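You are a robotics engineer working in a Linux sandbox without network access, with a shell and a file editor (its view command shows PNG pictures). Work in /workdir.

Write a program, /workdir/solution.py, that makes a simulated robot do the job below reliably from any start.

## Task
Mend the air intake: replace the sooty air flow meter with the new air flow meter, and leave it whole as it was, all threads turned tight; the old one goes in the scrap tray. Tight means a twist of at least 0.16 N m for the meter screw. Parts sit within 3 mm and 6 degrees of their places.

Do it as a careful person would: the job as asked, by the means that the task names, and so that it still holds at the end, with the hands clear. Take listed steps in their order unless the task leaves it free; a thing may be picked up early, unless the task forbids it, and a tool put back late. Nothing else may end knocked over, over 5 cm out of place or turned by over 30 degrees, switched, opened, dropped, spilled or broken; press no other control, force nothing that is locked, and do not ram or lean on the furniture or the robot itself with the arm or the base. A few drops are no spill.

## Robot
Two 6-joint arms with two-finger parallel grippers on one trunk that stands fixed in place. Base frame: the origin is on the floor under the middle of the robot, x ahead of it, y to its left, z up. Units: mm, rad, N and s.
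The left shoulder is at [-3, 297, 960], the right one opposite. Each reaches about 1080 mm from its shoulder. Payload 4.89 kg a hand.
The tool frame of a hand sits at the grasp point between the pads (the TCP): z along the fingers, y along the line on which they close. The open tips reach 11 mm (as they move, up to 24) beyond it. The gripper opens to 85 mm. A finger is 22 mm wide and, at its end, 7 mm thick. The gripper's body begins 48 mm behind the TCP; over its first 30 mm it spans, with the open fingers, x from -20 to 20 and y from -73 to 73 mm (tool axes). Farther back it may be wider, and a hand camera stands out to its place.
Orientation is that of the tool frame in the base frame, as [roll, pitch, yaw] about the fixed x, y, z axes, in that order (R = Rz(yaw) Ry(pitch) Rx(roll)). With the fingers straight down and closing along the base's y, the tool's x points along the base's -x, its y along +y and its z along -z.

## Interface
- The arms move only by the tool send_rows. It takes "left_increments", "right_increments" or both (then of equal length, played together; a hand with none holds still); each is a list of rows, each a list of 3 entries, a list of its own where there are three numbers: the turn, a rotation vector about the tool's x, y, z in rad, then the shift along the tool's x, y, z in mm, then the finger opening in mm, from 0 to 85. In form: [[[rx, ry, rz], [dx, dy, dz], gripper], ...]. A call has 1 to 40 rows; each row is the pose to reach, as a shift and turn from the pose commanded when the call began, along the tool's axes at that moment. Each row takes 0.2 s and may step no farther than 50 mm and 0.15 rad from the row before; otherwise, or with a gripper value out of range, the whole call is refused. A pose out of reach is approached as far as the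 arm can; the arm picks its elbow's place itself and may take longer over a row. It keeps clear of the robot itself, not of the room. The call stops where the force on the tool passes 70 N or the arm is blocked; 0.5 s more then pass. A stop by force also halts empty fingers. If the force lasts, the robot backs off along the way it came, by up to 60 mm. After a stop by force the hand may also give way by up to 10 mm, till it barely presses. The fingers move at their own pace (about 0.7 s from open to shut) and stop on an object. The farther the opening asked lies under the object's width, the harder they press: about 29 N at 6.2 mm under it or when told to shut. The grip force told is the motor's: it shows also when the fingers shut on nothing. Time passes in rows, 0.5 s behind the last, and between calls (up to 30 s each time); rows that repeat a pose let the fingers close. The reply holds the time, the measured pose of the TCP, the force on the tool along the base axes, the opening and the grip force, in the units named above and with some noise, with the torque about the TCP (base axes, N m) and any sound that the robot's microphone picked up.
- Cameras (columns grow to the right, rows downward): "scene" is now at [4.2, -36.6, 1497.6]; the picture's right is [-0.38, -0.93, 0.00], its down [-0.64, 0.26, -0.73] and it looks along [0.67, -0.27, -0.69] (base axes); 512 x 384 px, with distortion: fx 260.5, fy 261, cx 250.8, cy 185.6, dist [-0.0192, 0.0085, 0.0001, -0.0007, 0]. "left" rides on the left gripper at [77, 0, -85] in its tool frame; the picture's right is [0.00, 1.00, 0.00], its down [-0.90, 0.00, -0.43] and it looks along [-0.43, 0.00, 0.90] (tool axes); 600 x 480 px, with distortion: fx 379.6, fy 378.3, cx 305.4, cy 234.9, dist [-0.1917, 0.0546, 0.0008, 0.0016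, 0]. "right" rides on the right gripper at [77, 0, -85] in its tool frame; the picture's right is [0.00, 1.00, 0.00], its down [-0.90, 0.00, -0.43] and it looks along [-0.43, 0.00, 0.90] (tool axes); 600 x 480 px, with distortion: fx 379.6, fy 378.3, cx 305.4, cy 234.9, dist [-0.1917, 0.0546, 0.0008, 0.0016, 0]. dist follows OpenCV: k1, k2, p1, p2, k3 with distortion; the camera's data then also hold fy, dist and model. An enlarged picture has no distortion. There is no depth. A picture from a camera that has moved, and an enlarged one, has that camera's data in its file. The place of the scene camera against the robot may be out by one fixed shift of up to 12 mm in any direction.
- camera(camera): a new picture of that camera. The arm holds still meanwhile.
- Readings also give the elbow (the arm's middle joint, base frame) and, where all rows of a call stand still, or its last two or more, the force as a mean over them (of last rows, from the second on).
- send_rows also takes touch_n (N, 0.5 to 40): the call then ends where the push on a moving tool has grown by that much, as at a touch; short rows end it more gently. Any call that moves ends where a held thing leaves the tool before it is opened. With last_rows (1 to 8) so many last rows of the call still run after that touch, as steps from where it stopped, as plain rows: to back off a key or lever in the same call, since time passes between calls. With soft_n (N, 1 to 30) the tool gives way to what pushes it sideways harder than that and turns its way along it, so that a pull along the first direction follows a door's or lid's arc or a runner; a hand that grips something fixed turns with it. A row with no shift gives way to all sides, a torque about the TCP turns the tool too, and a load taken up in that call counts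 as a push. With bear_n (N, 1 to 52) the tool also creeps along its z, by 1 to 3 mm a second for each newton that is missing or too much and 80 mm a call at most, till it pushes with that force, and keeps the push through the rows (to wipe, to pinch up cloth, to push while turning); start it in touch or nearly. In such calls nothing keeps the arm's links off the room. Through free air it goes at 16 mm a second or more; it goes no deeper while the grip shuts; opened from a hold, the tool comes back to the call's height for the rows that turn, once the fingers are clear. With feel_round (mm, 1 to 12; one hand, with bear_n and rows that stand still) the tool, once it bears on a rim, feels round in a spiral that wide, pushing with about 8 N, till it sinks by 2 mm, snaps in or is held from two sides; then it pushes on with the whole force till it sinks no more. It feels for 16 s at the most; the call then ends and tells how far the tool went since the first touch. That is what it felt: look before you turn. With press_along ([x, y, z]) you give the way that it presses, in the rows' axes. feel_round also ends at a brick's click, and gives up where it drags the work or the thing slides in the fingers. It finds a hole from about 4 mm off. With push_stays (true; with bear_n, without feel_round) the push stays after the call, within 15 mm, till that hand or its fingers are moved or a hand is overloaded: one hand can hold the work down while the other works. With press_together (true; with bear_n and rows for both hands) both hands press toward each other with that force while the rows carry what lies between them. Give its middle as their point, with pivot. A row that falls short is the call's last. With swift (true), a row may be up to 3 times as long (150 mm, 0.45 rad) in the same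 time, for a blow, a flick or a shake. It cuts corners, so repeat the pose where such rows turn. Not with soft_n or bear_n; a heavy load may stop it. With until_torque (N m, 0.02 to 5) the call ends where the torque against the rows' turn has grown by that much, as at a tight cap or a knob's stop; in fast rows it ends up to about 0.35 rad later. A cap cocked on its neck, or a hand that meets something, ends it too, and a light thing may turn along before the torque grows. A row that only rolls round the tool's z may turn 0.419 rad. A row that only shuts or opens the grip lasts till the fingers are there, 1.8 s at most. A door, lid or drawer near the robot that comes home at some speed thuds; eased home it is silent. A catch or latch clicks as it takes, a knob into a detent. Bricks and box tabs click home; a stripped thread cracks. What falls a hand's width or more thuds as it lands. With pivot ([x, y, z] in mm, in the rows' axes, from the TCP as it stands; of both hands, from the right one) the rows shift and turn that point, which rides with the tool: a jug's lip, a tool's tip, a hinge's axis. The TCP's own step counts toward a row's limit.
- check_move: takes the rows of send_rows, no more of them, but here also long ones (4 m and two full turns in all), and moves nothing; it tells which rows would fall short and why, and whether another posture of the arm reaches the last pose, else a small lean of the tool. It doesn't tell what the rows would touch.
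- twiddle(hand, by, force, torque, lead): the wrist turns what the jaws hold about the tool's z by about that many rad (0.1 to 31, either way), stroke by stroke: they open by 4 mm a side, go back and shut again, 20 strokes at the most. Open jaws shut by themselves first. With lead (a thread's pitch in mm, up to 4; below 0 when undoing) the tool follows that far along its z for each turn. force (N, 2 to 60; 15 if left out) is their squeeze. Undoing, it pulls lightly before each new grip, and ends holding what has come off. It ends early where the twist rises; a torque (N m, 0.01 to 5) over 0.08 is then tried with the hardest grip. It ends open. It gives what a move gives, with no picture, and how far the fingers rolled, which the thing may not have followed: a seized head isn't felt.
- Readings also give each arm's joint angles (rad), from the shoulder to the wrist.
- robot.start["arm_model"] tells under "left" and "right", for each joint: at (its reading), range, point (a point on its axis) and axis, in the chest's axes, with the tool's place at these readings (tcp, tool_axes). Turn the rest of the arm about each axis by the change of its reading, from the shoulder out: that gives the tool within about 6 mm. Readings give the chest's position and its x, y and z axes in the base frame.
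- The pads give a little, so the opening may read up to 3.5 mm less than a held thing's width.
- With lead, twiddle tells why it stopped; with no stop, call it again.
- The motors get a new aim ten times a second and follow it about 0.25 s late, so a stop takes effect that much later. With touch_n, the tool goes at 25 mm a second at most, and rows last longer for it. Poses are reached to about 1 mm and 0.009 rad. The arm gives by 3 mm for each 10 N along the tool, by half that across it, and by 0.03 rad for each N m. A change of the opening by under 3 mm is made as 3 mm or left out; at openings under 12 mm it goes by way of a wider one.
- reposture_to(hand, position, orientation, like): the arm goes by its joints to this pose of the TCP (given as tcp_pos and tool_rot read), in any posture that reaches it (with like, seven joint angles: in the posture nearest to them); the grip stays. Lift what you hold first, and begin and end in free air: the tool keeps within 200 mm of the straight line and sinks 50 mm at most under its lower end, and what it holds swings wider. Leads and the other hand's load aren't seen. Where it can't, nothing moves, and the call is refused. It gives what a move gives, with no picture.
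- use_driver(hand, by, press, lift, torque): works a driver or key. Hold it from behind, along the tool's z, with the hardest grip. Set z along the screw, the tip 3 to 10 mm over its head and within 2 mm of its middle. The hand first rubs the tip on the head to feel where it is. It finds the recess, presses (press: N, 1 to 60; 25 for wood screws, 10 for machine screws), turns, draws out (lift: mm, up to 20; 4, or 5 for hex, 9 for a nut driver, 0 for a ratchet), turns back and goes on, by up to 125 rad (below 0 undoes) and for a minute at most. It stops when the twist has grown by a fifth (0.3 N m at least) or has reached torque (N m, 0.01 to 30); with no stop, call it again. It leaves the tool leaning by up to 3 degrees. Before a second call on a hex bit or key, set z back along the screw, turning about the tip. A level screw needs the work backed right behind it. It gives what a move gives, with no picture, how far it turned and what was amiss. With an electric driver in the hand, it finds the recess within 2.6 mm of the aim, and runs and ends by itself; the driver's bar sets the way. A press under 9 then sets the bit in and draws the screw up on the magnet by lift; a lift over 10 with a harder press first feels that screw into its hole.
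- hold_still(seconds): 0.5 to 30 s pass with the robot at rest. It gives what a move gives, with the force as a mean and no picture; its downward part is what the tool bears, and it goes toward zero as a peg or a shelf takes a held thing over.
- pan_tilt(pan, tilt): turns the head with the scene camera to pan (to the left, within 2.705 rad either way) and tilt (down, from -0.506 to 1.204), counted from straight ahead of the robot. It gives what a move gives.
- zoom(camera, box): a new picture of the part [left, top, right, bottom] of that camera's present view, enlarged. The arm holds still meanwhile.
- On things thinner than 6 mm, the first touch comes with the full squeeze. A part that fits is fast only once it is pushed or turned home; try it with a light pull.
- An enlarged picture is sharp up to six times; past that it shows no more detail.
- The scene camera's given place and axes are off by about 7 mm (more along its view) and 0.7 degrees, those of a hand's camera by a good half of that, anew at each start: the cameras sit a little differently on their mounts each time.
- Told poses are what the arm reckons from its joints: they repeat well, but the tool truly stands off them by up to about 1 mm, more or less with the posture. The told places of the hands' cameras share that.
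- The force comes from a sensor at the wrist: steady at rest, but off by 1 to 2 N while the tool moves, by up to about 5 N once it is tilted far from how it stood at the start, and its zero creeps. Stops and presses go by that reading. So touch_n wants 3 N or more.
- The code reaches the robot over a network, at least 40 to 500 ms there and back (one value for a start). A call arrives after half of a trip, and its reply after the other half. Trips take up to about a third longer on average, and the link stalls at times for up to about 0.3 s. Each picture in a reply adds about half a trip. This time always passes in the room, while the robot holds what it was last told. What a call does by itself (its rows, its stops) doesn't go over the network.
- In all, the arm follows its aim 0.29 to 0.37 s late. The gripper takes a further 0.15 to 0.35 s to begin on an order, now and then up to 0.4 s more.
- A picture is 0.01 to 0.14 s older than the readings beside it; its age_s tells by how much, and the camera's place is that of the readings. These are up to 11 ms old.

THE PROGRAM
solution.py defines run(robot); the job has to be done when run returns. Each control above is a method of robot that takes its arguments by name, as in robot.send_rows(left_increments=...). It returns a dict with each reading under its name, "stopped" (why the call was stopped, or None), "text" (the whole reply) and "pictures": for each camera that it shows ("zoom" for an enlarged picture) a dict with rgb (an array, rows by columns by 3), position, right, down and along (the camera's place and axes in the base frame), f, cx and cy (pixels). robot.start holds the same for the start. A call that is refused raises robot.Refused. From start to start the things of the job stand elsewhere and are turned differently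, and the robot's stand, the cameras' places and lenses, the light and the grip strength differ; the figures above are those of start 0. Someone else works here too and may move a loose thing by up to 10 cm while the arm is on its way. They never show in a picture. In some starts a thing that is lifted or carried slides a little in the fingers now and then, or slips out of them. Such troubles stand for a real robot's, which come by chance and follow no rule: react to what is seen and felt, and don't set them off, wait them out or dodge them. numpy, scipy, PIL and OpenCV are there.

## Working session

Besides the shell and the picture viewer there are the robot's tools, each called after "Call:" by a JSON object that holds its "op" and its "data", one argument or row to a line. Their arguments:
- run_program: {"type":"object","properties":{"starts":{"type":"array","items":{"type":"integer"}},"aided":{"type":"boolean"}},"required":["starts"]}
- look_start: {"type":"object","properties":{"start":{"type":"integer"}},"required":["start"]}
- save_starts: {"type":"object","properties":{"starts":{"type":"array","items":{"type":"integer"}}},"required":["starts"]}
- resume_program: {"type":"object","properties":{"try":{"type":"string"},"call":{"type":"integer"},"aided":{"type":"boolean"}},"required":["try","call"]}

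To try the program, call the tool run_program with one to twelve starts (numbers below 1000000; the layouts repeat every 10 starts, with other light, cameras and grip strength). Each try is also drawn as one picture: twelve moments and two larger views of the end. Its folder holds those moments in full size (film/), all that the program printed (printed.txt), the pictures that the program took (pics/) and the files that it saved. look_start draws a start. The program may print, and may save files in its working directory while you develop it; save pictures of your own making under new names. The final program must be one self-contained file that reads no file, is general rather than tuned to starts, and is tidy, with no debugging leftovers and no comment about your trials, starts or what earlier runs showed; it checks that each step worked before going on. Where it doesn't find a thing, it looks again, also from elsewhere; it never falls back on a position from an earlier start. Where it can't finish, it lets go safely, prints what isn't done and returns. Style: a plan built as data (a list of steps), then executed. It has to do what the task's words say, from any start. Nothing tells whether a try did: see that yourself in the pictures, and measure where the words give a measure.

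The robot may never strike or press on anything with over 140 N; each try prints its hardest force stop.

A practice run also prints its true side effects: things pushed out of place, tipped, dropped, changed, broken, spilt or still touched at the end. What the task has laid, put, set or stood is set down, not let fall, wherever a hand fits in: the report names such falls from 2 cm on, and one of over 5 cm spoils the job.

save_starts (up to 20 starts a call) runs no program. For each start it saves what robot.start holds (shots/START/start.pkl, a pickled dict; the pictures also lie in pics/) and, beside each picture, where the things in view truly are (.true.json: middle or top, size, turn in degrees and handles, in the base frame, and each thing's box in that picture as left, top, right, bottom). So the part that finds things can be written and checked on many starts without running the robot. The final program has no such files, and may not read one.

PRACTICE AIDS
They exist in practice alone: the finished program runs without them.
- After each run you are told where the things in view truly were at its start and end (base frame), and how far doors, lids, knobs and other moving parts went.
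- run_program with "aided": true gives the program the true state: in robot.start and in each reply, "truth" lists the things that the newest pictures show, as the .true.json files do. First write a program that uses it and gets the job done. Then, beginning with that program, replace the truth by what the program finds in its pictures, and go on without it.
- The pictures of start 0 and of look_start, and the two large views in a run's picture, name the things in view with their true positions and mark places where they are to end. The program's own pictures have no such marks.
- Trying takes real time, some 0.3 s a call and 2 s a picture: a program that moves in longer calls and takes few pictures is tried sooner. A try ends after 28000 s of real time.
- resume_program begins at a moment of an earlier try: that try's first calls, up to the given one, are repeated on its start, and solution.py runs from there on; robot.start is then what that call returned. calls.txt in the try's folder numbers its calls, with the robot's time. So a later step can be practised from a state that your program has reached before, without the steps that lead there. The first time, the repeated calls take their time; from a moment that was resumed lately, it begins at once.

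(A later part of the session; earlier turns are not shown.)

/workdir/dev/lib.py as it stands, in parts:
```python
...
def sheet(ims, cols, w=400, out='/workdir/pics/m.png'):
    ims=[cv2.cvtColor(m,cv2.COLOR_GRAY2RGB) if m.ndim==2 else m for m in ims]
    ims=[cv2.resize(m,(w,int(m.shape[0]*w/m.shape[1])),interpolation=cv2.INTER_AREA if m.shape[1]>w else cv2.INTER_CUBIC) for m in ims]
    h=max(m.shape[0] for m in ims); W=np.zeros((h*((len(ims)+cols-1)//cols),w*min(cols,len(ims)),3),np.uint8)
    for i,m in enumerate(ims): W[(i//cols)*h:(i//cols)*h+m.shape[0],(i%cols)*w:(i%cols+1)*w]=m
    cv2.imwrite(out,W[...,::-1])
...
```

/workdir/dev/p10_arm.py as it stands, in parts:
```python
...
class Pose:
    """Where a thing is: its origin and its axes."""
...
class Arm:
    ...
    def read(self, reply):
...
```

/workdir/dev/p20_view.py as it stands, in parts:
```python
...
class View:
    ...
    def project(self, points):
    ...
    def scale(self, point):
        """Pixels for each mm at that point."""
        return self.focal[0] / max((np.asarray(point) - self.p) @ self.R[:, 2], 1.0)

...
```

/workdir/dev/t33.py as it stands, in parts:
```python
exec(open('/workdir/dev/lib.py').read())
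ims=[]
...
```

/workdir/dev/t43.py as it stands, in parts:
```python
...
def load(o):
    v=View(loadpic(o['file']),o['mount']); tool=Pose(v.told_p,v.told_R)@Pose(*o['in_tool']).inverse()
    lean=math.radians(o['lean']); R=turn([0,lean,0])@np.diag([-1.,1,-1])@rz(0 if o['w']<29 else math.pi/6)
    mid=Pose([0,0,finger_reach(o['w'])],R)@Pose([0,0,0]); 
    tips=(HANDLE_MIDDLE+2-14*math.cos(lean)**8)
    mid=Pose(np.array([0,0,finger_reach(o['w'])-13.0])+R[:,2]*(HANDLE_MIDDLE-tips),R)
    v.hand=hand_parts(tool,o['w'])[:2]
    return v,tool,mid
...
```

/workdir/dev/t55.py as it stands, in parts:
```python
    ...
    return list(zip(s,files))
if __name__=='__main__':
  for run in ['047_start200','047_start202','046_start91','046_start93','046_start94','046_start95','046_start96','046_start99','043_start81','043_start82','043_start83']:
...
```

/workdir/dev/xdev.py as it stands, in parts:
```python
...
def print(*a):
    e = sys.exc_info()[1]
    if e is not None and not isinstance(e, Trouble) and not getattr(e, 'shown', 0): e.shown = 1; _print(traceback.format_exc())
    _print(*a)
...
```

Call:
{"op": "run_program", "data": {
  "starts": [210,211,213,214,215,216,218,219],
  "aided": true
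}}

```text
start 210: the program ran to its end; ended at 786 s after 429 calls; force stops 0; side effects: meter screw on the floor; meter screw on the floor; meter driver is still touched; picture: runs/055_start210/film.png
truly, at the start (base frame, mm): new air flow meter middle [630.0, -183.0, 777.0], turned 97.0 degrees; meter screw middle [822.0, -294.0, 837.0], turned -45.0 degrees; sooty air flow meter middle [816.0, -265.0, 822.0], turned -45.0 degrees; scrap tray top [926.0, -513.0, 744.0], turned -47.0 degrees; meter stand middle [615.0, -119.0, 765.0], turned -34.0 degrees; leaflet middle [929.0, -25.0, 873.0], turned -29.0 degrees
truly, at the end (base frame, mm): new air flow meter middle [592.0, -152.0, 777.0], turned 120.0 degrees; meter screw middle [1058.0, -102.0, 3.0], turned -88.0 degrees; sooty air flow meter middle [816.0, -265.0, 822.0], turned -45.0 degrees; scrap tray top [926.0, -513.0, 744.0], turned -47.0 degrees; green screwdriver middle [425.0, 32.0, 868.0], turned 121.0 degrees; meter stand middle [615.0, -119.0, 765.0], turned -34.0 degrees; leaflet middle [929.0, -25.0, 873.0], turned -29.0 degrees; tool stand middle [1025.0, -416.0, 770.0], turned -26.0 degrees; scrap tray middle [926.0, -513.0, 752.0], turned -47.0 degrees
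.0 t0.0), 1] -> [ 593.28 -124.22  805.11]  
[ 381  699.0] seen [ 593.28 -124.22  805.11] [([604.0, -174.0, 798.0], 0), ([593.0, -124.0, 798.0], 0)]
[ 387  707.6] find_near [new meter] -> P([ 595.61 -150.    790.11] y120.0 t0.0)  
[ 387  707.6]      shares [0.83, 0.74]
[ 390  714.4] see_loose_screw [P([ 595.61 -150.    790.11] y120.0 t0.0), 0] -> [ 603.65 -174.28  805.11]  
[ 393  720.1]   feel [P([ 605.4  -177.31  821.58] y-60.0 t180.0), 5.00, 2.00] -> 0.32 r p=[ 605.9 -177.4  821.9] f=[0.1 0.3 0.4] m=[-0.05  0.    0.02] w=19.5 q5=-1.90 
[ 394  721.8]   grip [0.00] -> 8.70 r p=[ 605.9 -177.4  821.8] f=[0.1 0.3 0.4] m=[-0.04 -0.01  0.02] w=8.7 q5=-1.90 
[ 395  724.7]   feel [P([ 605.62 -177.35  846.69] y-60.1 t179.9), 15.00, 2.50] -> 0.10 r p=[ 605.7 -177.5  846.6] f=[ 0.   0.4 -0.5] m=[-0.07 -0.01  0.  ] w=8.7 q5=-1.90 
[ 395  724.7] take_screw [P([ 595.61 -150.    790.11] y120.0 t0.0), 0] -> True  
[ 398  730.4]      SOUND: heard: thud, thud
[ 398  730.4] grip [40.00] -> 39.70 r p=[ 748.8 -235.1  939.4] f=[-0.1  0.3  0.2] m=[-0.06 -0.03  0.01] w=39.7 q5=-0.19 
[ 399  733.0]    SOUND: heard: thud, thud
[ 402  736.6] dropped at [ 748.81 -234.43  940.11] [([905.0, -319.0, 8.0], 180), ([593.0, -124.0, 798.0], 0)]
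[ 405  742.7] dropped at [ 748.81 -234.43  940.11] [([905.0, -319.0, 8.0], 180), ([593.0, -124.0, 798.0], 0)]
[ 411  751.3] find_near [new meter] -> P([ 595.74 -149.94  790.11] y120.1 t0.0)  
[ 411  751.3]      shares [0.81, 0.75]
[ 414  753.8] see_loose_screw [P([ 595.74 -149.94  790.11] y120.1 t0.0), 1] -> [ 593.16 -124.35  805.11]  
[ 417  764.2]   feel [P([ 591.4  -121.33  821.58] y120.1 t180.0), 5.00, 2.00] -> 0.02 r p=[ 591.2 -121.3  821.6] f=[0.1 0.7 0.2] m=[-0.11  0.01  0.02] w=19.5 q5=1.33 
[ 418  765.7]   grip [0.00] -> 8.70 r p=[ 591.2 -121.3  821.6] f=[0.2 0.3 0.6] m=[-0.05  0.03  0.01] w=8.7 q5=1.33 
[ 419  768.6]   feel [P([ 591.31 -121.32  846.59] y120.2 t180.0), 15.00, 2.50] -> -0.31 r p=[ 591.2 -121.3  846.9] f=[-0.2  0.5 -0.5] m=[-0.08 -0.04  0.  ] w=8.7 q5=1.33 
[ 419  768.6] take_screw [P([ 595.74 -149.94  790.11] y120.1 t0.0), 1] -> True  
[ 422  773.5]      SOUND: heard: thud, thud, thud
[ 422  773.5] grip [40.00] -> 39.70 r p=[ 757.5 -239.8  939.9] f=[0.1 0.8 0. ] m=[-0.11  0.01  0.01] w=39.7 q5=-0.19 
[ 423  776.3]    SOUND: heard: thud, thud, thud
[ 426  779.9] dropped at [ 757.58 -239.23  940.11] [([1058.0, -102.0, 3.0], 77)]
[ 429  786.0] dropped at [ 757.58 -239.23  940.11] [([1058.0, -102.0, 3.0], 77)]
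[ 429  786.0] end

start 211: the program ran to its end; ended at 787 s after 428 calls; force stops 0; side effects: meter driver is still touched; picture: runs/055_start211/film.png
truly, at the start (base frame, mm): new air flow meter middle [713.0, -68.0, 776.0], turned -2.0 degrees; meter screw middle [799.0, -248.0, 837.0], turned -45.0 degrees; meter screw middle [822.0, -294.0, 837.0], turned -45.0 degrees; sooty air flow meter middle [816.0, -265.0, 822.0], turned -45.0 degrees; scrap tray top [931.0, -511.0, 744.0], turned -71.0 degrees; meter stand middle [663.0, -60.0, 765.0], turned -20.0 degrees
truly, at the end (base frame, mm): new air flow meter middle [655.0, -92.0, 777.0], turned -60.0 degrees; meter screw middle [681.0, -123.0, 798.0], turned -75.0 degrees; meter screw middle [729.0, -21.0, 744.0], turned -122.0 degrees; sooty air flow meter middle [816.0, -265.0, 822.0], turned -45.0 degrees; scrap tray top [931.0, -511.0, 744.0], turned -71.0 degrees; green screwdriver middle [523.0, 131.0, 869.0], turned 59.0 degrees; meter stand middle [662.0, -60.0, 765.0], turned -19.0 degrees; tool stand middle [1034.0, -350.0, 770.0], turned -49.0 degrees; leaflet middle [1109.0, -95.0, 873.0], turned -44.0 degrees
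insert_screw [P([650.97 -93.86 790.36] y-60.2 t0.0), 1] -> None  
[ 380  697.4] see_loose_screw [P([650.97 -93.86 790.36] y-60.2 t0.0), 1] -> [ 653.69 -120.36  805.36]  
[ 380  697.4] seen [ 653.69 -120.36  805.36] [([643.0, -71.0, 798.0], 0), ([654.0, -121.0, 798.0], 0)]
[ 386  706.3] find_near [new meter] -> P([651.16 -93.9  790.36] y-60.1 t0.0)  
[ 386  706.3]      shares [0.8, 0.71]
[ 389  713.3] see_loose_screw [P([651.16 -93.9  790.36] y-60.1 t0.0), 0] -> [643.41 -70.66 805.36]  
[ 392  719.2]   feel [P([641.67 -67.62 821.82] y119.9 t180.0), 5.00, 2.00] -> -0.22 r p=[641.9 -67.9 821.6] f=[-0.3  0.1  0.8] m=[-0.01 -0.04  0.02] w=19.9 q5=1.40 
[ 393  720.9]   grip [0.00] -> 8.80 r p=[641.9 -68.  821.6] f=[0.  0.3 0.1] m=[-0.02 -0.01  0.01] w=8.8 q5=1.39 
[ 394  723.8]   feel [P([641.77 -67.77 846.73] y119.9 t179.9), 15.00, 2.50] -> 0.53 r p=[641.3 -68.1 846.2] f=[ 0.3  0.  -0.9] m=[0.02 0.05 0.  ] w=8.8 q5=1.39 
[ 394  723.8] take_screw [P([651.16 -93.9  790.36] y-60.1 t0.0), 0] -> True  
[ 397  728.9]      SOUND: heard: thud
[ 397  728.9] grip [40.00] -> 39.90 r p=[ 678.4 -122.9  940.7] f=[ 0.   0.2 -0.5] m=[0.   0.04 0.  ] w=39.9 q5=-0.20 
[ 401  735.3] dropped at [ 678.23 -123.01  940.36] [([681.0, -123.0, 798.0], 0), ([654.0, -121.0, 798.0], 0)]
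[ 404  741.6] dropped at [ 678.23 -123.01  940.36] [([681.0, -123.0, 798.0], 0), ([654.0, -121.0, 798.0], 0)]
[ 410  750.2] find_near [new meter] -> P([650.98 -94.11 790.36] y-60.0 t0.0)  
[ 410  750.2]      shares [0.84, 0.78]
[ 413  752.8] see_loose_screw [P([650.98 -94.11 790.36] y-60.0 t0.0), 1] -> [ 653.82 -120.24  805.36]  
[ 416  763.4]   feel [P([ 655.57 -123.27  821.82] y-60.0 t180.0), 5.00, 2.00] -> 0.28 r p=[ 655.4 -122.9  822.1] f=[ 0.4 -0.5  0.4] m=[ 0.09  0.09 -0.01] w=19.9 q5=-1.83 
[ 417  764.9]   grip [0.00] -> 9.20 r p=[ 655.4 -123.   822.4] f=[0.4 0.  0.7] m=[ 0.03  0.06 -0.01] w=9.2 q5=-1.83 
[ 418  767.9]   feel [P([ 655.5  -123.13  847.02] y-60.0 t179.9), 15.00, 2.50] -> 0.02 r p=[ 655.1 -123.   847. ] f=[ 0.4 -0.2 -0.4] m=[ 0.04  0.08 -0.01] w=9.2 q5=-1.83 
[ 418  767.9] take_screw [P([650.98 -94.11 790.36] y-60.0 t0.0), 1] -> True  
[ 421  773.5] grip [40.00] -> 39.90 r p=[ 729.3 -178.1  940.3] f=[-0.1 -0.1 -0.3] m=[0.01 0.01 0.01] w=39.9 q5=-0.19 
[ 425  780.0] dropped at [ 729.36 -178.19  940.36] [([681.0, -123.0, 798.0], 0), ([729.0, -21.0, 744.0], 76)]
[ 428  786.3] dropped at [ 729.36 -178.19  940.36] [([681.0, -123.0, 798.0], 0), ([729.0, -21.0, 744.0], 76)]
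[ 428  786.3] end

start 213: the program ran to its end; ended at 810 s after 476 calls; force stops 0; side effects: meter driver is still touched; picture: runs/055_start213/film.png
truly, at the start (base frame, mm): new air flow meter middle [646.0, -178.0, 757.0], turned -123.0 degrees; meter screw middle [834.0, -212.0, 837.0], turned -45.0 degrees; meter screw middle [858.0, -258.0, 837.0], turned -45.0 degrees; sooty air flow meter middle [851.0, -230.0, 822.0], turned -45.0 degrees; scrap tray top [923.0, -430.0, 744.0], turned -59.0 degrees; meter stand middle [653.0, -57.0, 765.0], turned -34.0 degrees
truly, at the end (base frame, mm): new air flow meter middle [629.0, -89.0, 777.0], turned 119.0 degrees; meter screw middle [698.0, -118.0, 743.0], turned -34.0 degrees; meter screw middle [860.0, -339.0, 748.0], turned -61.0 degrees; sooty air flow meter middle [851.0, -230.0, 822.0], turned -45.0 degrees; scrap tray top [923.0, -430.0, 744.0], turned -59.0 degrees; green screwdriver middle [472.0, 104.0, 868.0], turned -59.0 degrees; meter stand middle [653.0, -57.0, 765.0], turned -34.0 degrees; tool stand middle [1026.0, -326.0, 770.0], turned -46.0 degrees; leaflet middle [1041.0, 13.0, 873.0], turned -42.0 degrees; scrap tray middle [923.0, -430.0, 752.0], turned -59.0 degrees
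ne  
[ 428  733.5] see_loose_screw [P([632.51 -86.45 789.54] y119.4 t0.0), 1] -> [630.67 -60.76 804.54]  
[ 428  733.5] seen [630.67 -60.76 804.54] [([640.0, -111.0, 798.0], 0), ([631.0, -61.0, 798.0], 0)]
[ 434  740.5] find_near [new meter] -> P([632.72 -86.52 789.54] y119.6 t0.0)  
[ 434  740.5]      shares [0.75, 0.72]
[ 437  746.2] see_loose_screw [P([632.72 -86.52 789.54] y119.6 t0.0), 0] -> [ 639.77 -110.84  804.54]  
[ 440  751.0]   feel [P([ 641.5  -113.88  821.01] y-60.4 t180.0), 5.00, 2.00] -> -0.00 r p=[ 641.8 -114.4  821. ] f=[-0.6  0.3 -0.6] m=[-0.08 -0.08  0.  ] w=19.5 q5=-1.81 
[ 441  752.4]   grip [0.00] -> 8.90 r p=[ 641.8 -114.4  821. ] f=[-0.7  0.4 -0.6] m=[-0.09 -0.09 -0.02] w=8.9 q5=-1.81 
[ 442  755.1]   feel [P([ 641.63 -114.11  846.  ] y-60.5 t179.9), 15.00, 2.50] -> 0.01 r p=[ 641.8 -114.1  846. ] f=[-0.8  0.2 -1.3] m=[-0.03 -0.12 -0.04] w=8.9 q5=-1.81 
[ 442  755.1] take_screw [P([632.72 -86.52 789.54] y119.6 t0.0), 0] -> True  
[ 445  759.9]      SOUND: heard: thud
[ 445  759.9] grip [40.00] -> 40.30 r p=[ 694.4 -128.6  940. ] f=[-0.2  0.6 -0.9] m=[-0.11 -0.03 -0.04] w=40.3 q5=-0.19 
[ 449  765.9] dropped at [ 695.03 -128.85  939.54] [([698.0, -118.0, 743.0], 77), ([631.0, -61.0, 798.0], 0)]
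[ 452  771.6] dropped at [ 695.03 -128.85  939.54] [([698.0, -118.0, 743.0], 77), ([631.0, -61.0, 798.0], 0)]
[ 458  778.9] find_near [new meter] -> P([632.37 -86.4  789.54] y119.3 t0.0)  
[ 458  778.9]      shares [0.79, 0.77]
[ 461  780.3] see_loose_screw [P([632.37 -86.4  789.54] y119.3 t0.0), 1] -> [630.5  -60.54 804.54]  
[ 464  789.3]   feel [P([628.79 -57.48 821.01] y119.3 t180.0), 5.00, 2.00] -> 0.29 r p=[628.8 -57.7 821.3] f=[-0.6  0.2 -0.7] m=[-0.05 -0.08  0.  ] w=19.5 q5=1.43 
[ 465  790.6]   grip [0.00] -> 8.90 r p=[628.8 -57.7 821.4] f=[-0.5  0.1 -0.7] m=[-0.04 -0.07  0.  ] w=8.9 q5=1.43 
[ 466  793.4]   feel [P([628.79 -57.58 846.16] y119.3 t179.9), 15.00, 2.50] -> -0.24 r p=[628.7 -57.5 846.4] f=[-0.2  0.3 -1. ] m=[-0.05 -0.02 -0.04] w=8.9 q5=1.43 
[ 466  793.4] take_screw [P([632.37 -86.4  789.54] y119.3 t0.0), 1] -> True  
[ 469  797.9]      SOUND: heard: thud, thud
[ 469  797.9] grip [40.00] -> 39.60 r p=[ 805.8 -204.4  940. ] f=[-0.7  0.2 -0.8] m=[-0.05 -0.07 -0.03] w=39.6 q5=-0.17 
[ 473  804.0] dropped at [ 806.31 -204.47  939.54] [([698.0, -118.0, 743.0], 77), ([860.0, -339.0, 748.0], 180)]
[ 476  809.6] dropped at [ 806.31 -204.47  939.54] [([698.0, -118.0, 743.0], 77), ([860.0, -339.0, 748.0], 180)]
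[ 476  809.6] end

start 214: the program crashed; ended at 267 s after 134 calls; force stops 0; side effects: meter driver is still touched; picture: runs/055_start214/film.png
truly, at the start (base frame, mm): new air flow meter middle [706.0, -135.0, 757.0], turned 83.0 degrees; meter screw middle [834.0, -212.0, 837.0], turned -45.0 degrees; sooty air flow meter middle [851.0, -230.0, 822.0], turned -45.0 degrees; scrap tray top [953.0, -499.0, 744.0], turned -49.0 degrees; meter stand middle [661.0, -74.0, 765.0], turned -45.0 degrees; leaflet middle [947.0, 54.0, 873.0], turned -46.0 degrees
truly, at the end (base frame, mm): new air flow meter middle [683.0, -50.0, 777.0], turned 90.0 degrees; meter screw middle [834.0, -212.0, 837.0], turned -45.0 degrees; sooty air flow meter middle [851.0, -230.0, 822.0], turned -45.0 degrees; scrap tray top [953.0, -499.0, 744.0], turned -49.0 degrees; green screwdriver middle [1046.0, -321.0, 893.0], turned -19.0 degrees; tool stand middle [1039.0, -341.0, 770.0], turned -19.0 degrees; meter stand middle [661.0, -74.0, 765.0], turned -45.0 degrees; scrap tray middle [953.0, -499.0, 752.0], turned -49.0 degrees; leaflet middle [947.0, 54.0, 873.0], turned -46.0 degrees
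] take [driver, G(w27.0 z[ 0.42 -0.   -0.91] y[0. 1. 0.])] -> None  
[ 130  258.2] feel [P([1041.4  -320.11  936.59] y159.1 t154.5), 15.00, 5.00] -> 0.09 r p=[1041.4 -319.7  936.5] f=[-0.2  0.   0.2] m=[ 0.04 -0.02  0.  ] w=27.3 q5=0.33 
[ 131  258.2] see_handle [] -> P([40.19 -0.93 97.27] y180.0 t155.2)  
[ 131  258.2]   place_for_load  -> P([481.24  85.58 806.12] y0.0 t0.0)  
[ 131  258.2] pass_driver RAISED the right arm finds no way to [477.  86. 997.]
fetch the driver: the right arm finds no way to [477.  86. 997.]
[ 132  261.8] recover [] -> None  
[ 132  261.8]   place_for_load  -> P([481.24  85.58 806.12] y0.0 t0.0)  
[ 132  261.8] pass_driver RAISED the right arm finds no way to [477.  86. 997.]
fetch the driver: the right arm finds no way to [477.  86. 997.]
[ 133  264.4] recover [] -> None  
[ 133  264.4]   place_for_load  -> P([481.24  85.58 806.12] y0.0 t0.0)  
[ 133  264.4] pass_driver RAISED the right arm finds no way to [477.  86. 997.]
fetch the driver: the right arm finds no way to [477.  86. 997.]
[ 134  267.0] recover [] -> None  
[ 134  267.0]   place_for_load  -> P([481.24  85.58 806.12] y0.0 t0.0)  
[ 134  267.0] pass_driver RAISED the right arm finds no way to [477.  86. 997.]
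fetch the driver: the right arm finds no way to [477.  86. 997.]
[ 134  267.0] FAILED fetch the driver
[ 134  267.0]   place_for_load  -> P([481.24  85.58 806.12] y0.0 t0.0)  
[ 134  267.0] pass_driver RAISED the right arm finds no way to [477.  86. 997.]
Traceback (most recent call last):
  File "solution.py", line 2621, in run
    if 'extra' in globals(): extra(job)
                             ~~~~~^^^^^
  File "solution.py", line 2651, in extra
    job.fetch_driver()
    ~~~~~~~~~~~~~~~~^^
  File "solution.py", line 2201, in fetch_driver
    if self.pass_driver(then):
       ~~~~~~~~~~~~~~~~^^^^^^
  File "solution.py", line 2542, in g
    try: r = f(*a, **k)
             ~^^^^^^^^^
  File "solution.py", line 2159, in pass_driver
    self.room.travel(right, self.tool_for(place.moved(85.0 * UP)))
    ~~~~~~~~~~~~~~~~^^^^^^^^^^^^^^^^^^^^^^^^^^^^^^^^^^^^^^^^^^^^^^
  File "solution.py", line 1179, in travel
    raise Trouble(f"the {arm.side} arm finds no way to {np.round(goal.p)}")
<run_path>.Trouble: the right arm finds no way to [477.  86. 997.]

start 215: the program ran to its end; ended at 966 s after 574 calls; force stops 0; side effects: meter driver is still touched; picture: runs/055_start215/film.png
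truly, at the start (base frame, mm): new air flow meter middle [517.0, -116.0, 757.0], turned -26.0 degrees; meter screw middle [799.0, -248.0, 837.0], turned -45.0 degrees; sooty air flow meter middle [816.0, -265.0, 822.0], turned -45.0 degrees; scrap tray top [902.0, -478.0, 744.0], turned -45.0 degrees; meter stand middle [626.0, -110.0, 765.0], turned -45.0 degrees
truly, at the end (base frame, mm): new air flow meter middle [602.0, -139.0, 777.0], turned -162.0 degrees; meter screw middle [835.0, -318.0, 749.0], turned -5.0 degrees; meter screw middle [678.0, -349.0, 743.0], turned 88.0 degrees; sooty air flow meter middle [816.0, -265.0, 822.0], turned -45.0 degrees; scrap tray top [902.0, -478.0, 744.0], turned -45.0 degrees; green screwdriver middle [446.0, 50.0, 869.0], turned 0.0 degrees; meter stand middle [626.0, -110.0, 765.0], turned -45.0 degrees; leaflet middle [1043.0, -117.0, 873.0], turned -47.0 degrees; tool stand middle [1001.0, -384.0, 770.0], turned -27.0 degrees; scrap tray middle [902.0, -478.0, 752.0], turned -45.0 degrees
  790.29] y-161.5 t0.0), 1] -> [ 574.84 -131.07  805.29]  
[ 526  885.0] seen [ 574.84 -131.07  805.29] [([626.0, -132.0, 798.0], 0), ([574.0, -132.0, 798.0], 0)]
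[ 532  893.7] find_near [new meter] -> P([ 600.45 -134.15  790.29] y-161.3 t0.0)  
[ 532  893.7]      shares [0.79, 0.77]
[ 535  898.2] see_loose_screw [P([ 600.45 -134.15  790.29] y-161.3 t0.0), 0] -> [ 626.34 -130.82  805.29]  
[ 538  906.5]   feel [P([ 629.45 -129.22  821.75] y27.3 t180.0), 5.00, 2.00] -> -0.15 r p=[ 629.2 -128.8  821.6] f=[-0.2 -0.2  0.8] m=[ 0.01 -0.02  0.01] w=19.9 q5=2.92 
[ 539  907.9]   grip [0.00] -> 8.80 r p=[ 629.3 -128.8  821.8] f=[-0.2  0.1  1.3] m=[-0.04 -0.01  0.01] w=8.8 q5=2.92 
[ 540  910.6]   feel [P([ 629.37 -129.03  846.74] y27.4 t179.9), 15.00, 2.50] -> -0.06 r p=[ 629.3 -128.7  846.8] f=[-0.6 -0.3  0.3] m=[ 0.   -0.06  0.  ] w=8.8 q5=2.92 
[ 540  910.6] take_screw [P([ 600.45 -134.15  790.29] y-161.3 t0.0), 0] -> True  
[ 543  917.3]      SOUND: heard: thud, thud
[ 543  917.3] grip [40.00] -> 39.50 r p=[ 741.3 -223.1  940.3] f=[-0.3 -0.2  0.6] m=[ 0.02 -0.02  0.  ] w=39.5 q5=-0.19 
[ 547  923.3] dropped at [ 741.32 -222.82  940.29] [([835.0, -318.0, 749.0], 77), ([574.0, -132.0, 798.0], 0)]
[ 550  929.0] dropped at [ 741.32 -222.82  940.29] [([835.0, -318.0, 749.0], 77), ([574.0, -132.0, 798.0], 0)]
[ 556  937.0] find_near [new meter] -> P([ 600.49 -134.06  790.29] y-161.4 t0.0)  
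[ 556  937.0]      shares [0.72, 0.73]
[ 559  939.9] see_loose_screw [P([ 600.49 -134.06  790.29] y-161.4 t0.0), 1] -> [ 574.88 -131.11  805.29]  
[ 562  945.0]   feel [P([ 571.56 -132.22  821.75] y-161.4 t180.0), 5.00, 2.00] -> -0.15 r p=[ 571.7 -131.7  821.6] f=[-0.2 -0.1  0.4] m=[ 0.01 -0.03  0.02] w=19.6 q5=-0.04 
[ 563  946.3]   grip [0.00] -> 8.80 r p=[ 571.7 -131.7  821.7] f=[ 0.  -0.1  0.6] m=[-0.01 -0.01  0.02] w=8.8 q5=-0.04 
[ 564  949.0]   feel [P([ 571.62 -131.99  846.71] y-161.4 t180.0), 15.00, 2.50] -> 0.31 r p=[ 571.7 -132.   846.4] f=[-0.4 -0.4 -0.1] m=[ 0.03 -0.05  0.01] w=8.8 q5=-0.04 
[ 564  949.0] take_screw [P([ 600.49 -134.06  790.29] y-161.4 t0.0), 1] -> True  
[ 567  953.7]      SOUND: heard: thud
[ 567  953.7] grip [40.00] -> 39.50 r p=[ 782.6 -249.3  940.5] f=[ 0.2 -0.2  0.5] m=[-0.01  0.02  0.  ] w=39.5 q5=-0.18 
[ 571  959.7] dropped at [ 783.11 -249.11  940.29] [([835.0, -318.0, 749.0], 77), ([678.0, -349.0, 743.0], 77)]
[ 574  965.4] dropped at [ 783.11 -249.11  940.29] [([835.0, -318.0, 749.0], 77), ([678.0, -349.0, 743.0], 77)]
[ 574  965.4] end

start 216: the program ran to its end; ended at 830 s after 446 calls; force stops 0; side effects: meter driver is still touched; picture: runs/055_start216/film.png
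truly, at the start (base frame, mm): new air flow meter middle [571.0, -18.0, 757.0], turned -1.0 degrees; meter screw middle [822.0, -294.0, 837.0], turned -45.0 degrees; sooty air flow meter middle [816.0, -265.0, 822.0], turned -45.0 degrees; scrap tray top [985.0, -486.0, 744.0], turned -10.0 degrees; meter stand middle [626.0, -110.0, 765.0], turned -45.0 degrees
truly, at the end (base frame, mm): new air flow meter middle [601.0, -139.0, 777.0], turned -161.0 degrees; meter screw middle [686.0, -303.0, 743.0], turned 108.0 degrees; meter screw middle [864.0, -425.0, 743.0], turned -148.0 degrees; sooty air flow meter middle [816.0, -265.0, 822.0], turned -45.0 degrees; scrap tray top [985.0, -486.0, 744.0], turned -10.0 degrees; green screwdriver middle [447.0, 51.0, 869.0], turned 59.0 degrees; meter stand middle [626.0, -110.0, 765.0], turned -45.0 degrees; leaflet middle [911.0, 22.0, 873.0], turned -35.0 degrees; tool stand middle [1031.0, -308.0, 770.0], turned -44.0 degrees; scrap tray middle [985.0, -486.0, 752.0], turned -10.0 degrees
ee_loose_screw [P([ 599.74 -134.79  791.22] y-161.6 t0.0), 1] -> [ 573.96 -132.1   806.22]  
[ 398  741.2] seen [ 573.96 -132.1   806.22] [([574.0, -132.0, 798.0], 0)]
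[ 404  750.5] find_near [new meter] -> P([ 599.77 -134.93  791.22] y-161.4 t0.0)  
[ 404  750.5]      shares [0.74, 0.76]
[ 407  758.4] see_loose_screw [P([ 599.77 -134.93  791.22] y-161.4 t0.0), 0] -> [ 625.08 -131.36  806.22]  
[ 410  764.1]   feel [P([ 628.19 -129.75  822.69] y27.2 t180.0), 5.00, 2.00] -> -0.09 r p=[ 628.1 -129.3  822.6] f=[ 0.3 -0.7  0.8] m=[ 0.1   0.04 -0.01] w=19.9 q5=2.92 
[ 411  765.6]   grip [0.00] -> 8.70 r p=[ 628.2 -129.3  822.7] f=[ 0.7 -0.7  0.8] m=[ 0.08  0.09 -0.02] w=8.7 q5=2.92 
[ 412  768.5]   feel [P([ 628.18 -129.56  847.68] y27.3 t179.9), 15.00, 2.50] -> -0.52 r p=[ 628.3 -129.2  848.2] f=[ 0.5 -0.3 -0.4] m=[ 0.04  0.06 -0.02] w=8.7 q5=2.93 
[ 412  768.5] take_screw [P([ 599.77 -134.93  791.22] y-161.4 t0.0), 0] -> True  
[ 415  775.7]      SOUND: heard: thud
[ 415  775.7] grip [40.00] -> 39.50 r p=[ 684.5 -188.6  941.5] f=[ 0.3 -0.2 -0.1] m=[ 0.01  0.05 -0.03] w=39.5 q5=-0.20 
[ 419  782.0] dropped at [ 684.73 -188.3   941.22] [([686.0, -303.0, 743.0], 77), ([574.0, -132.0, 798.0], 0)]
[ 422  788.1] dropped at [ 684.73 -188.3   941.22] [([686.0, -303.0, 743.0], 77), ([574.0, -132.0, 798.0], 0)]
[ 428  796.6] find_near [new meter] -> P([ 599.64 -134.96  791.22] y-161.3 t0.0)  
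[ 428  796.6]      shares [0.84, 0.83]
[ 431  799.8] see_loose_screw [P([ 599.64 -134.96  791.22] y-161.3 t0.0), 1] -> [ 574.13 -132.23  806.22]  
[ 434  808.7]   feel [P([ 570.82 -133.35  822.69] y-161.3 t180.0), 5.00, 2.00] -> -0.19 r p=[ 571.  -133.2  822.5] f=[ 0.3 -0.5  0.6] m=[ 0.06  0.05 -0.01] w=19.6 q5=-0.04 
[ 435  810.1]   grip [0.00] -> 8.70 r p=[ 571.  -133.1  822.7] f=[ 0.6 -0.5  0.2] m=[ 0.06  0.08 -0.02] w=8.7 q5=-0.04 
[ 436  813.0]   feel [P([ 570.9  -133.26  847.66] y-161.4 t180.0), 15.00, 2.50] -> -0.14 r p=[ 571.1 -132.9  847.8] f=[ 0.5 -0.5  0. ] m=[ 0.04  0.06 -0.03] w=8.7 q5=-0.04 
[ 436  813.0] take_screw [P([ 599.64 -134.96  791.22] y-161.3 t0.0), 1] -> True  
[ 439  817.4]      SOUND: heard: thud
[ 439  817.4] grip [40.00] -> 40.00 r p=[ 769.8 -242.   941.1] f=[ 0.5 -0.3 -0.1] m=[ 0.03  0.07 -0.02] w=40.0 q5=-0.19 
[ 443  823.7] dropped at [ 770.01 -241.89  941.22] [([686.0, -303.0, 743.0], 77), ([864.0, -425.0, 743.0], 77)]
[ 446  829.9] dropped at [ 770.01 -241.89  941.22] [([686.0, -303.0, 743.0], 77), ([864.0, -425.0, 743.0], 77)]
[ 446  829.9] end

start 218: the program ran to its end; ended at 735 s after 434 calls; force stops 0; side effects: meter driver is still touched; picture: runs/055_start218/film.png
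truly, at the start (base frame, mm): new air flow meter middle [627.0, 10.0, 776.0], turned 152.0 degrees; meter screw middle [799.0, -248.0, 837.0], turned -45.0 degrees; meter screw middle [822.0, -294.0, 837.0], turned -45.0 degrees; sooty air flow meter middle [816.0, -265.0, 822.0], turned -45.0 degrees; scrap tray top [1005.0, -469.0, 744.0], turned -43.0 degrees; meter stand middle [655.0, -33.0, 765.0], turned -50.0 degrees
truly, at the end (base frame, mm): new air flow meter middle [624.0, -59.0, 777.0], turned 120.0 degrees; meter screw middle [704.0, -156.0, 743.0], turned 16.0 degrees; meter screw middle [877.0, -67.0, 743.0], turned -36.0 degrees; sooty air flow meter middle [816.0, -265.0, 822.0], turned -45.0 degrees; scrap tray top [1005.0, -469.0, 744.0], turned -43.0 degrees; green screwdriver middle [526.0, 168.0, 869.0], turned 59.0 degrees; meter stand middle [655.0, -33.0, 765.0], turned -50.0 degrees; tool stand middle [995.0, -264.0, 770.0], turned -40.0 degrees
-56.12 790.94] y120.4 t0.0), 1] -> None  
[ 386  657.7] see_loose_screw [P([628.37 -56.12 790.94] y120.4 t0.0), 1] -> [625.57 -30.42 805.94]  
[ 386  657.7] seen [625.57 -30.42 805.94] [([636.0, -81.0, 798.0], 0), ([625.0, -31.0, 798.0], 0)]
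[ 392  664.7] find_near [new meter] -> P([628.23 -56.04 790.94] y120.3 t0.0)  
[ 392  664.7]      shares [0.82, 0.82]
[ 395  670.5] see_loose_screw [P([628.23 -56.04 790.94] y120.3 t0.0), 0] -> [637.01 -80.34 805.94]  
[ 398  675.5]   feel [P([638.77 -83.36 822.41] y-59.7 t180.0), 5.00, 2.00] -> -0.11 r p=[639.  -83.9 822.3] f=[-0.1 -0.2  0.5] m=[ 0.03 -0.01  0.  ] w=20.0 q5=-1.78 
[ 399  676.8]   grip [0.00] -> 8.70 r p=[639.  -83.8 822.3] f=[ 0.1 -0.6  0.3] m=[0.07 0.04 0.  ] w=8.7 q5=-1.78 
[ 400  679.6]   feel [P([638.87 -83.57 847.36] y-59.6 t179.9), 15.00, 2.50] -> 0.06 r p=[639.  -83.7 847.3] f=[-0.1  0.3 -1. ] m=[-0.04 -0.03 -0.01] w=8.7 q5=-1.78 
[ 400  679.6] take_screw [P([628.23 -56.04 790.94] y120.3 t0.0), 0] -> True  
[ 403  684.4]      SOUND: heard: thud
[ 403  684.4] grip [40.00] -> 39.70 r p=[ 685.5 -121.8  941.1] f=[ 0.   0.3 -0.5] m=[-0.03  0.02 -0.01] w=39.7 q5=-0.20 
[ 407  690.4] dropped at [ 685.58 -121.83  940.94] [([708.0, -157.0, 743.0], 77), ([625.0, -31.0, 798.0], 0)]
[ 410  696.0] dropped at [ 685.58 -121.83  940.94] [([708.0, -157.0, 743.0], 77), ([625.0, -31.0, 798.0], 0)]
[ 416  703.6] find_near [new meter] -> P([628.39 -55.93 790.94] y120.3 t0.0)  
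[ 416  703.6]      shares [0.79, 0.8]
[ 419  704.9] see_loose_screw [P([628.39 -55.93 790.94] y120.3 t0.0), 1] -> [625.81 -30.48 805.94]  
[ 422  714.0]   feel [P([624.04 -27.46 822.41] y120.3 t180.0), 5.00, 2.00] -> 0.10 r p=[624.  -27.3 822.5] f=[ 0.  -0.3 -0.2] m=[0.05 0.02 0.  ] w=20.0 q5=1.45 
[ 423  715.6]   grip [0.00] -> 8.70 r p=[624.  -27.3 822.5] f=[-0.1 -0.2 -0.1] m=[ 0.03 -0.01  0.  ] w=8.7 q5=1.46 
[ 424  718.4]   feel [P([624.02 -27.39 847.45] y120.3 t179.9), 15.00, 2.50] -> 0.25 r p=[623.8 -27.  847.2] f=[ 0.2  0.1 -0.5] m=[-0.02  0.04 -0.02] w=8.7 q5=1.46 
[ 424  718.4] take_screw [P([628.39 -55.93 790.94] y120.3 t0.0), 1] -> True  
[ 427  723.0]      SOUND: heard: thud
[ 427  723.0] grip [40.00] -> 39.70 r p=[ 708.9 -148.5  941.4] f=[-0.2  0.3 -0.5] m=[-0.05 -0.01  0.  ] w=39.7 q5=-0.19 
[ 431  729.0] dropped at [ 708.87 -148.38  940.94] [([704.0, -156.0, 743.0], 77), ([877.0, -67.0, 743.0], 77)]
[ 434  734.6] dropped at [ 708.87 -148.38  940.94] [([704.0, -156.0, 743.0], 77), ([877.0, -67.0, 743.0], 77)]
[ 434  734.6] end

start 219: the program ran to its end; ended at 939 s after 432 calls; force stops 0; side effects: meter driver is still touched; picture: runs/055_start219/film.png
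truly, at the start (base frame, mm): new air flow meter middle [609.0, -209.0, 757.0], turned -41.0 degrees; meter screw middle [799.0, -248.0, 837.0], turned -45.0 degrees; meter screw middle [822.0, -294.0, 837.0], turned -45.0 degrees; sooty air flow meter middle [816.0, -265.0, 822.0], turned -45.0 degrees; scrap tray top [906.0, -483.0, 744.0], turned -63.0 degrees; meter stand middle [626.0, -110.0, 765.0], turned -45.0 degrees; scrap tray middle [906.0, -483.0, 752.0], turned -63.0 degrees
truly, at the end (base frame, mm): new air flow meter middle [602.0, -139.0, 777.0], turned -164.0 degrees; meter screw middle [727.0, -135.0, 748.0], turned 77.0 degrees; meter screw middle [596.0, -267.0, 743.0], turned 95.0 degrees; sooty air flow meter middle [816.0, -265.0, 822.0], turned -45.0 degrees; scrap tray top [906.0, -483.0, 744.0], turned -63.0 degrees; green screwdriver middle [445.0, 51.0, 869.0], turned 122.0 degrees; meter stand middle [626.0, -110.0, 765.0], turned -45.0 degrees; scrap tray middle [906.0, -483.0, 752.0], turned -63.0 degrees; tool stand middle [1052.0, -358.0, 770.0], turned -5.0 degrees; leaflet middle [1111.0, -95.0, 873.0], turned -40.0 degrees
w [P([ 599.93 -133.25  790.73] y-163.9 t0.0), 1] -> None  
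[ 384  828.8] see_loose_screw [P([ 599.93 -133.25  790.73] y-163.9 t0.0), 1] -> [ 574.82 -129.32  805.73]  
[ 384  828.8] seen [ 574.82 -129.32  805.73] [([575.0, -130.0, 798.0], 0)]
[ 390  838.7] find_near [new meter] -> P([ 600.06 -133.26  790.73] y-163.6 t0.0)  
[ 390  838.7]      shares [0.67, 0.67]
[ 393  846.2] see_loose_screw [P([ 600.06 -133.26  790.73] y-163.6 t0.0), 0] -> [ 625.78 -131.54  805.73]  
[ 396  859.5]   feel [P([ 628.95 -130.06  822.2 ] y24.9 t180.0), 5.00, 2.00] -> 0.40 r p=[ 629.  -130.5  822.6] f=[-0.2  0.3 -0.2] m=[-0.04 -0.02  0.  ] w=19.6 q5=2.96 
[ 397  861.2]   grip [0.00] -> 8.70 r p=[ 629.  -130.5  822.8] f=[-0.4  0.5 -0.1] m=[-0.08 -0.05  0.  ] w=8.7 q5=2.96 
[ 398  864.5]   feel [P([ 628.97 -130.25  847.42] y24.9 t180.0), 15.00, 2.50] -> 0.13 r p=[ 628.9 -130.6  847.3] f=[-0.5  1.  -0.9] m=[-0.15 -0.06 -0.02] w=8.7 q5=2.96 
[ 398  864.5] take_screw [P([ 600.06 -133.26  790.73] y-163.6 t0.0), 0] -> True  
[ 401  872.5] grip [40.00] -> 40.90 r p=[ 788.5 -252.   940.5] f=[-0.3  0.1 -0.3] m=[-0.02 -0.01 -0.01] w=40.9 q5=-0.18 
[ 405  879.6] dropped at [ 788.57 -252.2   940.73] [([727.0, -135.0, 748.0], 180), ([575.0, -130.0, 798.0], 0)]
[ 408  886.7] dropped at [ 788.57 -252.2   940.73] [([727.0, -135.0, 748.0], 180), ([575.0, -130.0, 798.0], 0)]
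[ 414  897.7] find_near [new meter] -> P([ 600.03 -133.4   790.73] y-163.8 t0.0)  
[ 414  897.7]      shares [0.73, 0.71]
[ 417  904.9] see_loose_screw [P([ 600.03 -133.4   790.73] y-163.8 t0.0), 1] -> [ 574.71 -129.31  805.73]  
[ 420  913.8]   feel [P([ 571.35 -130.29  822.2 ] y-163.8 t180.0), 5.00, 2.00] -> 0.11 r p=[ 571.7 -130.3  822.3] f=[0.3 0.  0. ] m=[ 0.    0.06 -0.01] w=19.6 q5=-0.00 
[ 421  915.6]   grip [0.00] -> 8.70 r p=[ 571.6 -130.3  822.5] f=[ 0.5  0.6 -0.3] m=[-0.07  0.08  0.01] w=8.7 q5=0.01 
[ 422  918.9]   feel [P([ 571.48 -130.29  847.29] y-163.8 t179.9), 15.00, 2.50] -> 0.19 r p=[ 571.4 -130.   847.1] f=[ 0.1  0.3 -0.6] m=[-0.02  0.01 -0.01] w=8.7 q5=0.01 
[ 422  918.9] take_screw [P([ 600.03 -133.4   790.73] y-163.8 t0.0), 1] -> True  
[ 425  924.0]      SOUND: heard: thud
[ 425  924.0] grip [40.00] -> 40.30 r p=[ 746.3 -226.   941.1] f=[-0.2  0.2 -0.3] m=[-0.06 -0.02 -0.02] w=40.3 q5=-0.19 
[ 429  931.2] dropped at [ 746.82 -225.91  940.73] [([596.0, -267.0, 743.0], 77)]
[ 432  938.4] dropped at [ 746.82 -225.91  940.73] [([727.0, -135.0, 748.0], 180), ([596.0, -267.0, 743.0], 77)]
[ 432  938.4] end
```

```bash
cd /workdir/runs; for d in 055*; do echo "== $d"; grep -v '^\[' $d/printed.txt | grep -v '^ \|Trace' | uniq -c | head -5; grep "trial\|seen \|TROUBLE\|3.00, 1.00\|-> None  $" $d/printed.txt | grep -v "insert_screw\|let_go\| take \[\|recover" | sed -e 's/feel \[P.*3.00, 1.00\] -> \([-0-9.]*\).*/ins \1/' -e 's/^\[[ 0-9.]*\] *//' -e 's/trial \([0-9]\) tilt \([-0-9]*\)[.0-9]* \(...\)[0-9]* \(...\).*/\nT\1 \2 \3 \4/' -e 's/seen \(None\|\[[^]]*\]\)/seen/' | tr '\n' '|' | sed -e 's/||/\n/g' | cut -c1-220; echo; done
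```

```text
== 055_start210
      1 
|T0 0 0.0 0.0|ins 0.31|seen [([604.0, -173.0, 798.0], 0), ([822.0, -294.0, 842.0], 0)]
T1 0 0.0 0.0|ins -0.09|seen [([604.0, -173.0, 798.0], 0), ([593.0, -123.0, 798.0], 0)]
T2 -4 0.8 2.3|ins -0.13|seen [([799.0, -248.0, 842.0], 0), ([593.0, -123.0, 798.0], 0)]
T3 -4 0.9 1.0|ins -0.18|seen [([799.0, -248.0, 842.0], 0), ([822.0, -294.0, 842.0], 0)]
T4 4 1.3 2.1|ins -0.20|seen [([604.0, -174.0, 798.0], 0), ([822.0, -294.0, 842.0], 0)]
T5 -9 2.9 1.1|ins -0.40|seen [([604.0, -174.0, 798.0], 0), ([593.0, -124.0, 798.0], 0)]|

== 055_start211
      1 
|T0 0 0.0 0.0|ins 0.50|seen [([643.0, -70.0, 798.0], 0)]
T1 0 0.0 0.0|ins 0.11|seen [([643.0, -70.0, 798.0], 0), ([653.0, -120.0, 798.0], 0)]
T2 -18 1.4 1.4|ins -0.40|seen [([799.0, -248.0, 842.0], 0)]
T3 4 1.6 1.5|ins -0.20|seen [([799.0, -248.0, 842.0], 0), ([822.0, -294.0, 842.0], 0)]
T4 -2 2.7 0.9|ins -0.22|seen [([643.0, -71.0, 798.0], 0)]
T5 17 2.8 1.6|ins -0.00|seen [([643.0, -71.0, 798.0], 0), ([654.0, -121.0, 798.0], 0)]|

== 055_start213
      1 fetch the driver: the driver slipped out of the fingers
      1 
place_for_load  -> None  |lay_handier [] -> None  
T0 0 0.0 0.0|ins -0.12|seen [([640.0, -111.0, 798.0], 0), ([857.0, -258.0, 842.0], 0)]
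T1 0 0.0 0.0|ins 0.21|seen [([640.0, -111.0, 798.0], 0), ([631.0, -61.0, 798.0], 0)]
T2 11 0.4 1.5|ins 0.20|seen [([834.0, -212.0, 842.0], 0), ([631.0, -61.0, 798.0], 0)]
T3 -19 0.1 1.8|ins -0.29|seen [([834.0, -212.0, 842.0], 0), ([858.0, -258.0, 842.0], 0)]
T4 -5 0.7 2.3|ins 0.52|seen [([640.0, -111.0, 798.0], 0), ([858.0, -258.0, 842.0], 0)]
T5 10 2.3 1.7|ins -0.61|seen [([640.0, -111.0, 798.0], 0), ([631.0, -61.0, 798.0], 0)]|

== 055_start214
      1 stand the new meter in the meter stand: the hand cannot get at the new meter
      4 fetch the driver: the right arm finds no way to [477.  86. 997.]
      1 <run_path>.Trouble: the right arm finds no way to [477.  86. 997.]
nudge [new meter] -> None  |place_for_load  -> None  |lay_handier [] -> None  |

== 055_start215
      1 fetch the driver: the driver slipped out of the fingers
      2 undo the first screw: the driver slipped out of the fingers
      1 
lay_handier [] -> None  
T0 0 0.0 0.0|ins -0.20|seen [([626.0, -132.0, 798.0], 0)]
T1 0 0.0 0.0|ins 0.22|seen [([626.0, -132.0, 798.0], 0), ([574.0, -131.0, 798.0], 0)]
T2 6 2.8 1.3|ins -0.89|seen [([799.0, -248.0, 842.0], 0)]
T3 10 0.5 1.2|ins -0.39|seen [([799.0, -248.0, 842.0], 0), ([822.0, -294.0, 842.0], 0)]
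T4 -18 2.6 2.2|ins 0.10|seen [([626.0, -132.0, 798.0], 0)]
T5 17 2.1 1.5|ins -0.20|seen [([626.0, -132.0, 798.0], 0), ([574.0, -132.0, 798.0], 0)]|

== 055_start216
      1 
place_for_load  -> None  |lay_handier [] -> None  
T0 0 0.0 0.0|ins -0.31|seen [([625.0, -132.0, 798.0], 0)]
T1 0 0.0 0.0|ins -0.00|seen [([574.0, -132.0, 798.0], 0)]
T2 14 0.0 1.4|ins -0.29|seen [([799.0, -248.0, 842.0], 0)]
T3 6 0.4 1.4|ins -0.29|seen [([822.0, -294.0, 842.0], 0)]
T4 -7 1.0 1.5|ins 0.49|seen [([625.0, -131.0, 798.0], 0)]
T5 9 2.1 1.8|ins 0.20|seen [([574.0, -132.0, 798.0], 0)]|

== 055_start218
      1 
|T0 0 0.0 0.0|ins -0.00|seen [([636.0, -81.0, 798.0], 0), ([822.0, -294.0, 842.0], 0)]
T1 0 0.0 0.0|ins 0.31|seen [([636.0, -81.0, 798.0], 0), ([626.0, -31.0, 798.0], 0)]
T2 4 2.1 1.4|ins -0.80|seen [([799.0, -248.0, 842.0], 0), ([626.0, -31.0, 798.0], 0)]
T3 -8 2.8 1.8|ins -0.59|seen [([799.0, -248.0, 842.0], 0), ([822.0, -294.0, 842.0], 0)]
T4 -9 1.9 2.4|ins -0.19|seen [([636.0, -81.0, 798.0], 0), ([822.0, -294.0, 842.0], 0)]
T5 -6 0.9 1.8|ins -0.07|seen [([636.0, -81.0, 798.0], 0), ([625.0, -31.0, 798.0], 0)]|

== 055_start219
      1 
|T0 0 0.0 0.0|ins 0.00|seen [([626.0, -133.0, 798.0], 0), ([822.0, -293.0, 842.0], 0)]
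T1 0 0.0 0.0|ins 0.00|seen [([573.0, -131.0, 798.0], 0)]
T2 9 2.2 1.9|ins 0.00|seen [([799.0, -248.0, 842.0], 0), ([573.0, -131.0, 798.0], 0)]
T3 17 0.0 1.4|ins 0.30|seen [([822.0, -294.0, 842.0], 0)]
T4 2 1.3 1.0|ins 0.41|seen [([626.0, -132.0, 798.0], 0), ([822.0, -294.0, 842.0], 0)]
T5 15 1.6 2.1|ins 0.21|seen [([575.0, -130.0, 798.0], 0)]|
```

```bash
cd /workdir/dev; cat > t57.py <<'EOF'
exec(open('/workdir/dev/lib.py').read())
def held():
    for f in sorted(glob.glob('/workdir/runs/055_*/held.pkl')):
        for n,(tag,d,tool,ih,truth,w) in enumerate(pickle.load(open(f,'rb'))):
            v=object.__new__(View); v.__dict__.update(d)
            yield f.split('/')[-2][-3:]+f' {n//4} '+tag, v, Pose(*tool), Pose(*ih), truth, w
if __name__=='__main__':
    ims=[]
    H=[h for h in held() if h[0].endswith('meter')]
    for tag,v,tool,ih,truth,w in H[::2][:21]:
        im=v.rgb.copy(); 
        c=v.project(tool([0,0,20.]))
        P=tool@ih
        im=im[:, int(c[0])-110:int(c[0])+110].copy()
        cv2.putText(im,tag[:9]+f' {math.degrees(math.asin(ih.R[0,2])):.0f}',(3,20),0,0.6,(255,255,0),2)
        ims.append(im)
    print(H[0][1].size, H[0][1].scale(H[0][2]([0,0,20.])))
    sheet(ims,7,220)
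EOF
python3 t57.py
```

```text
[600. 479.] 12.323786574592749
```

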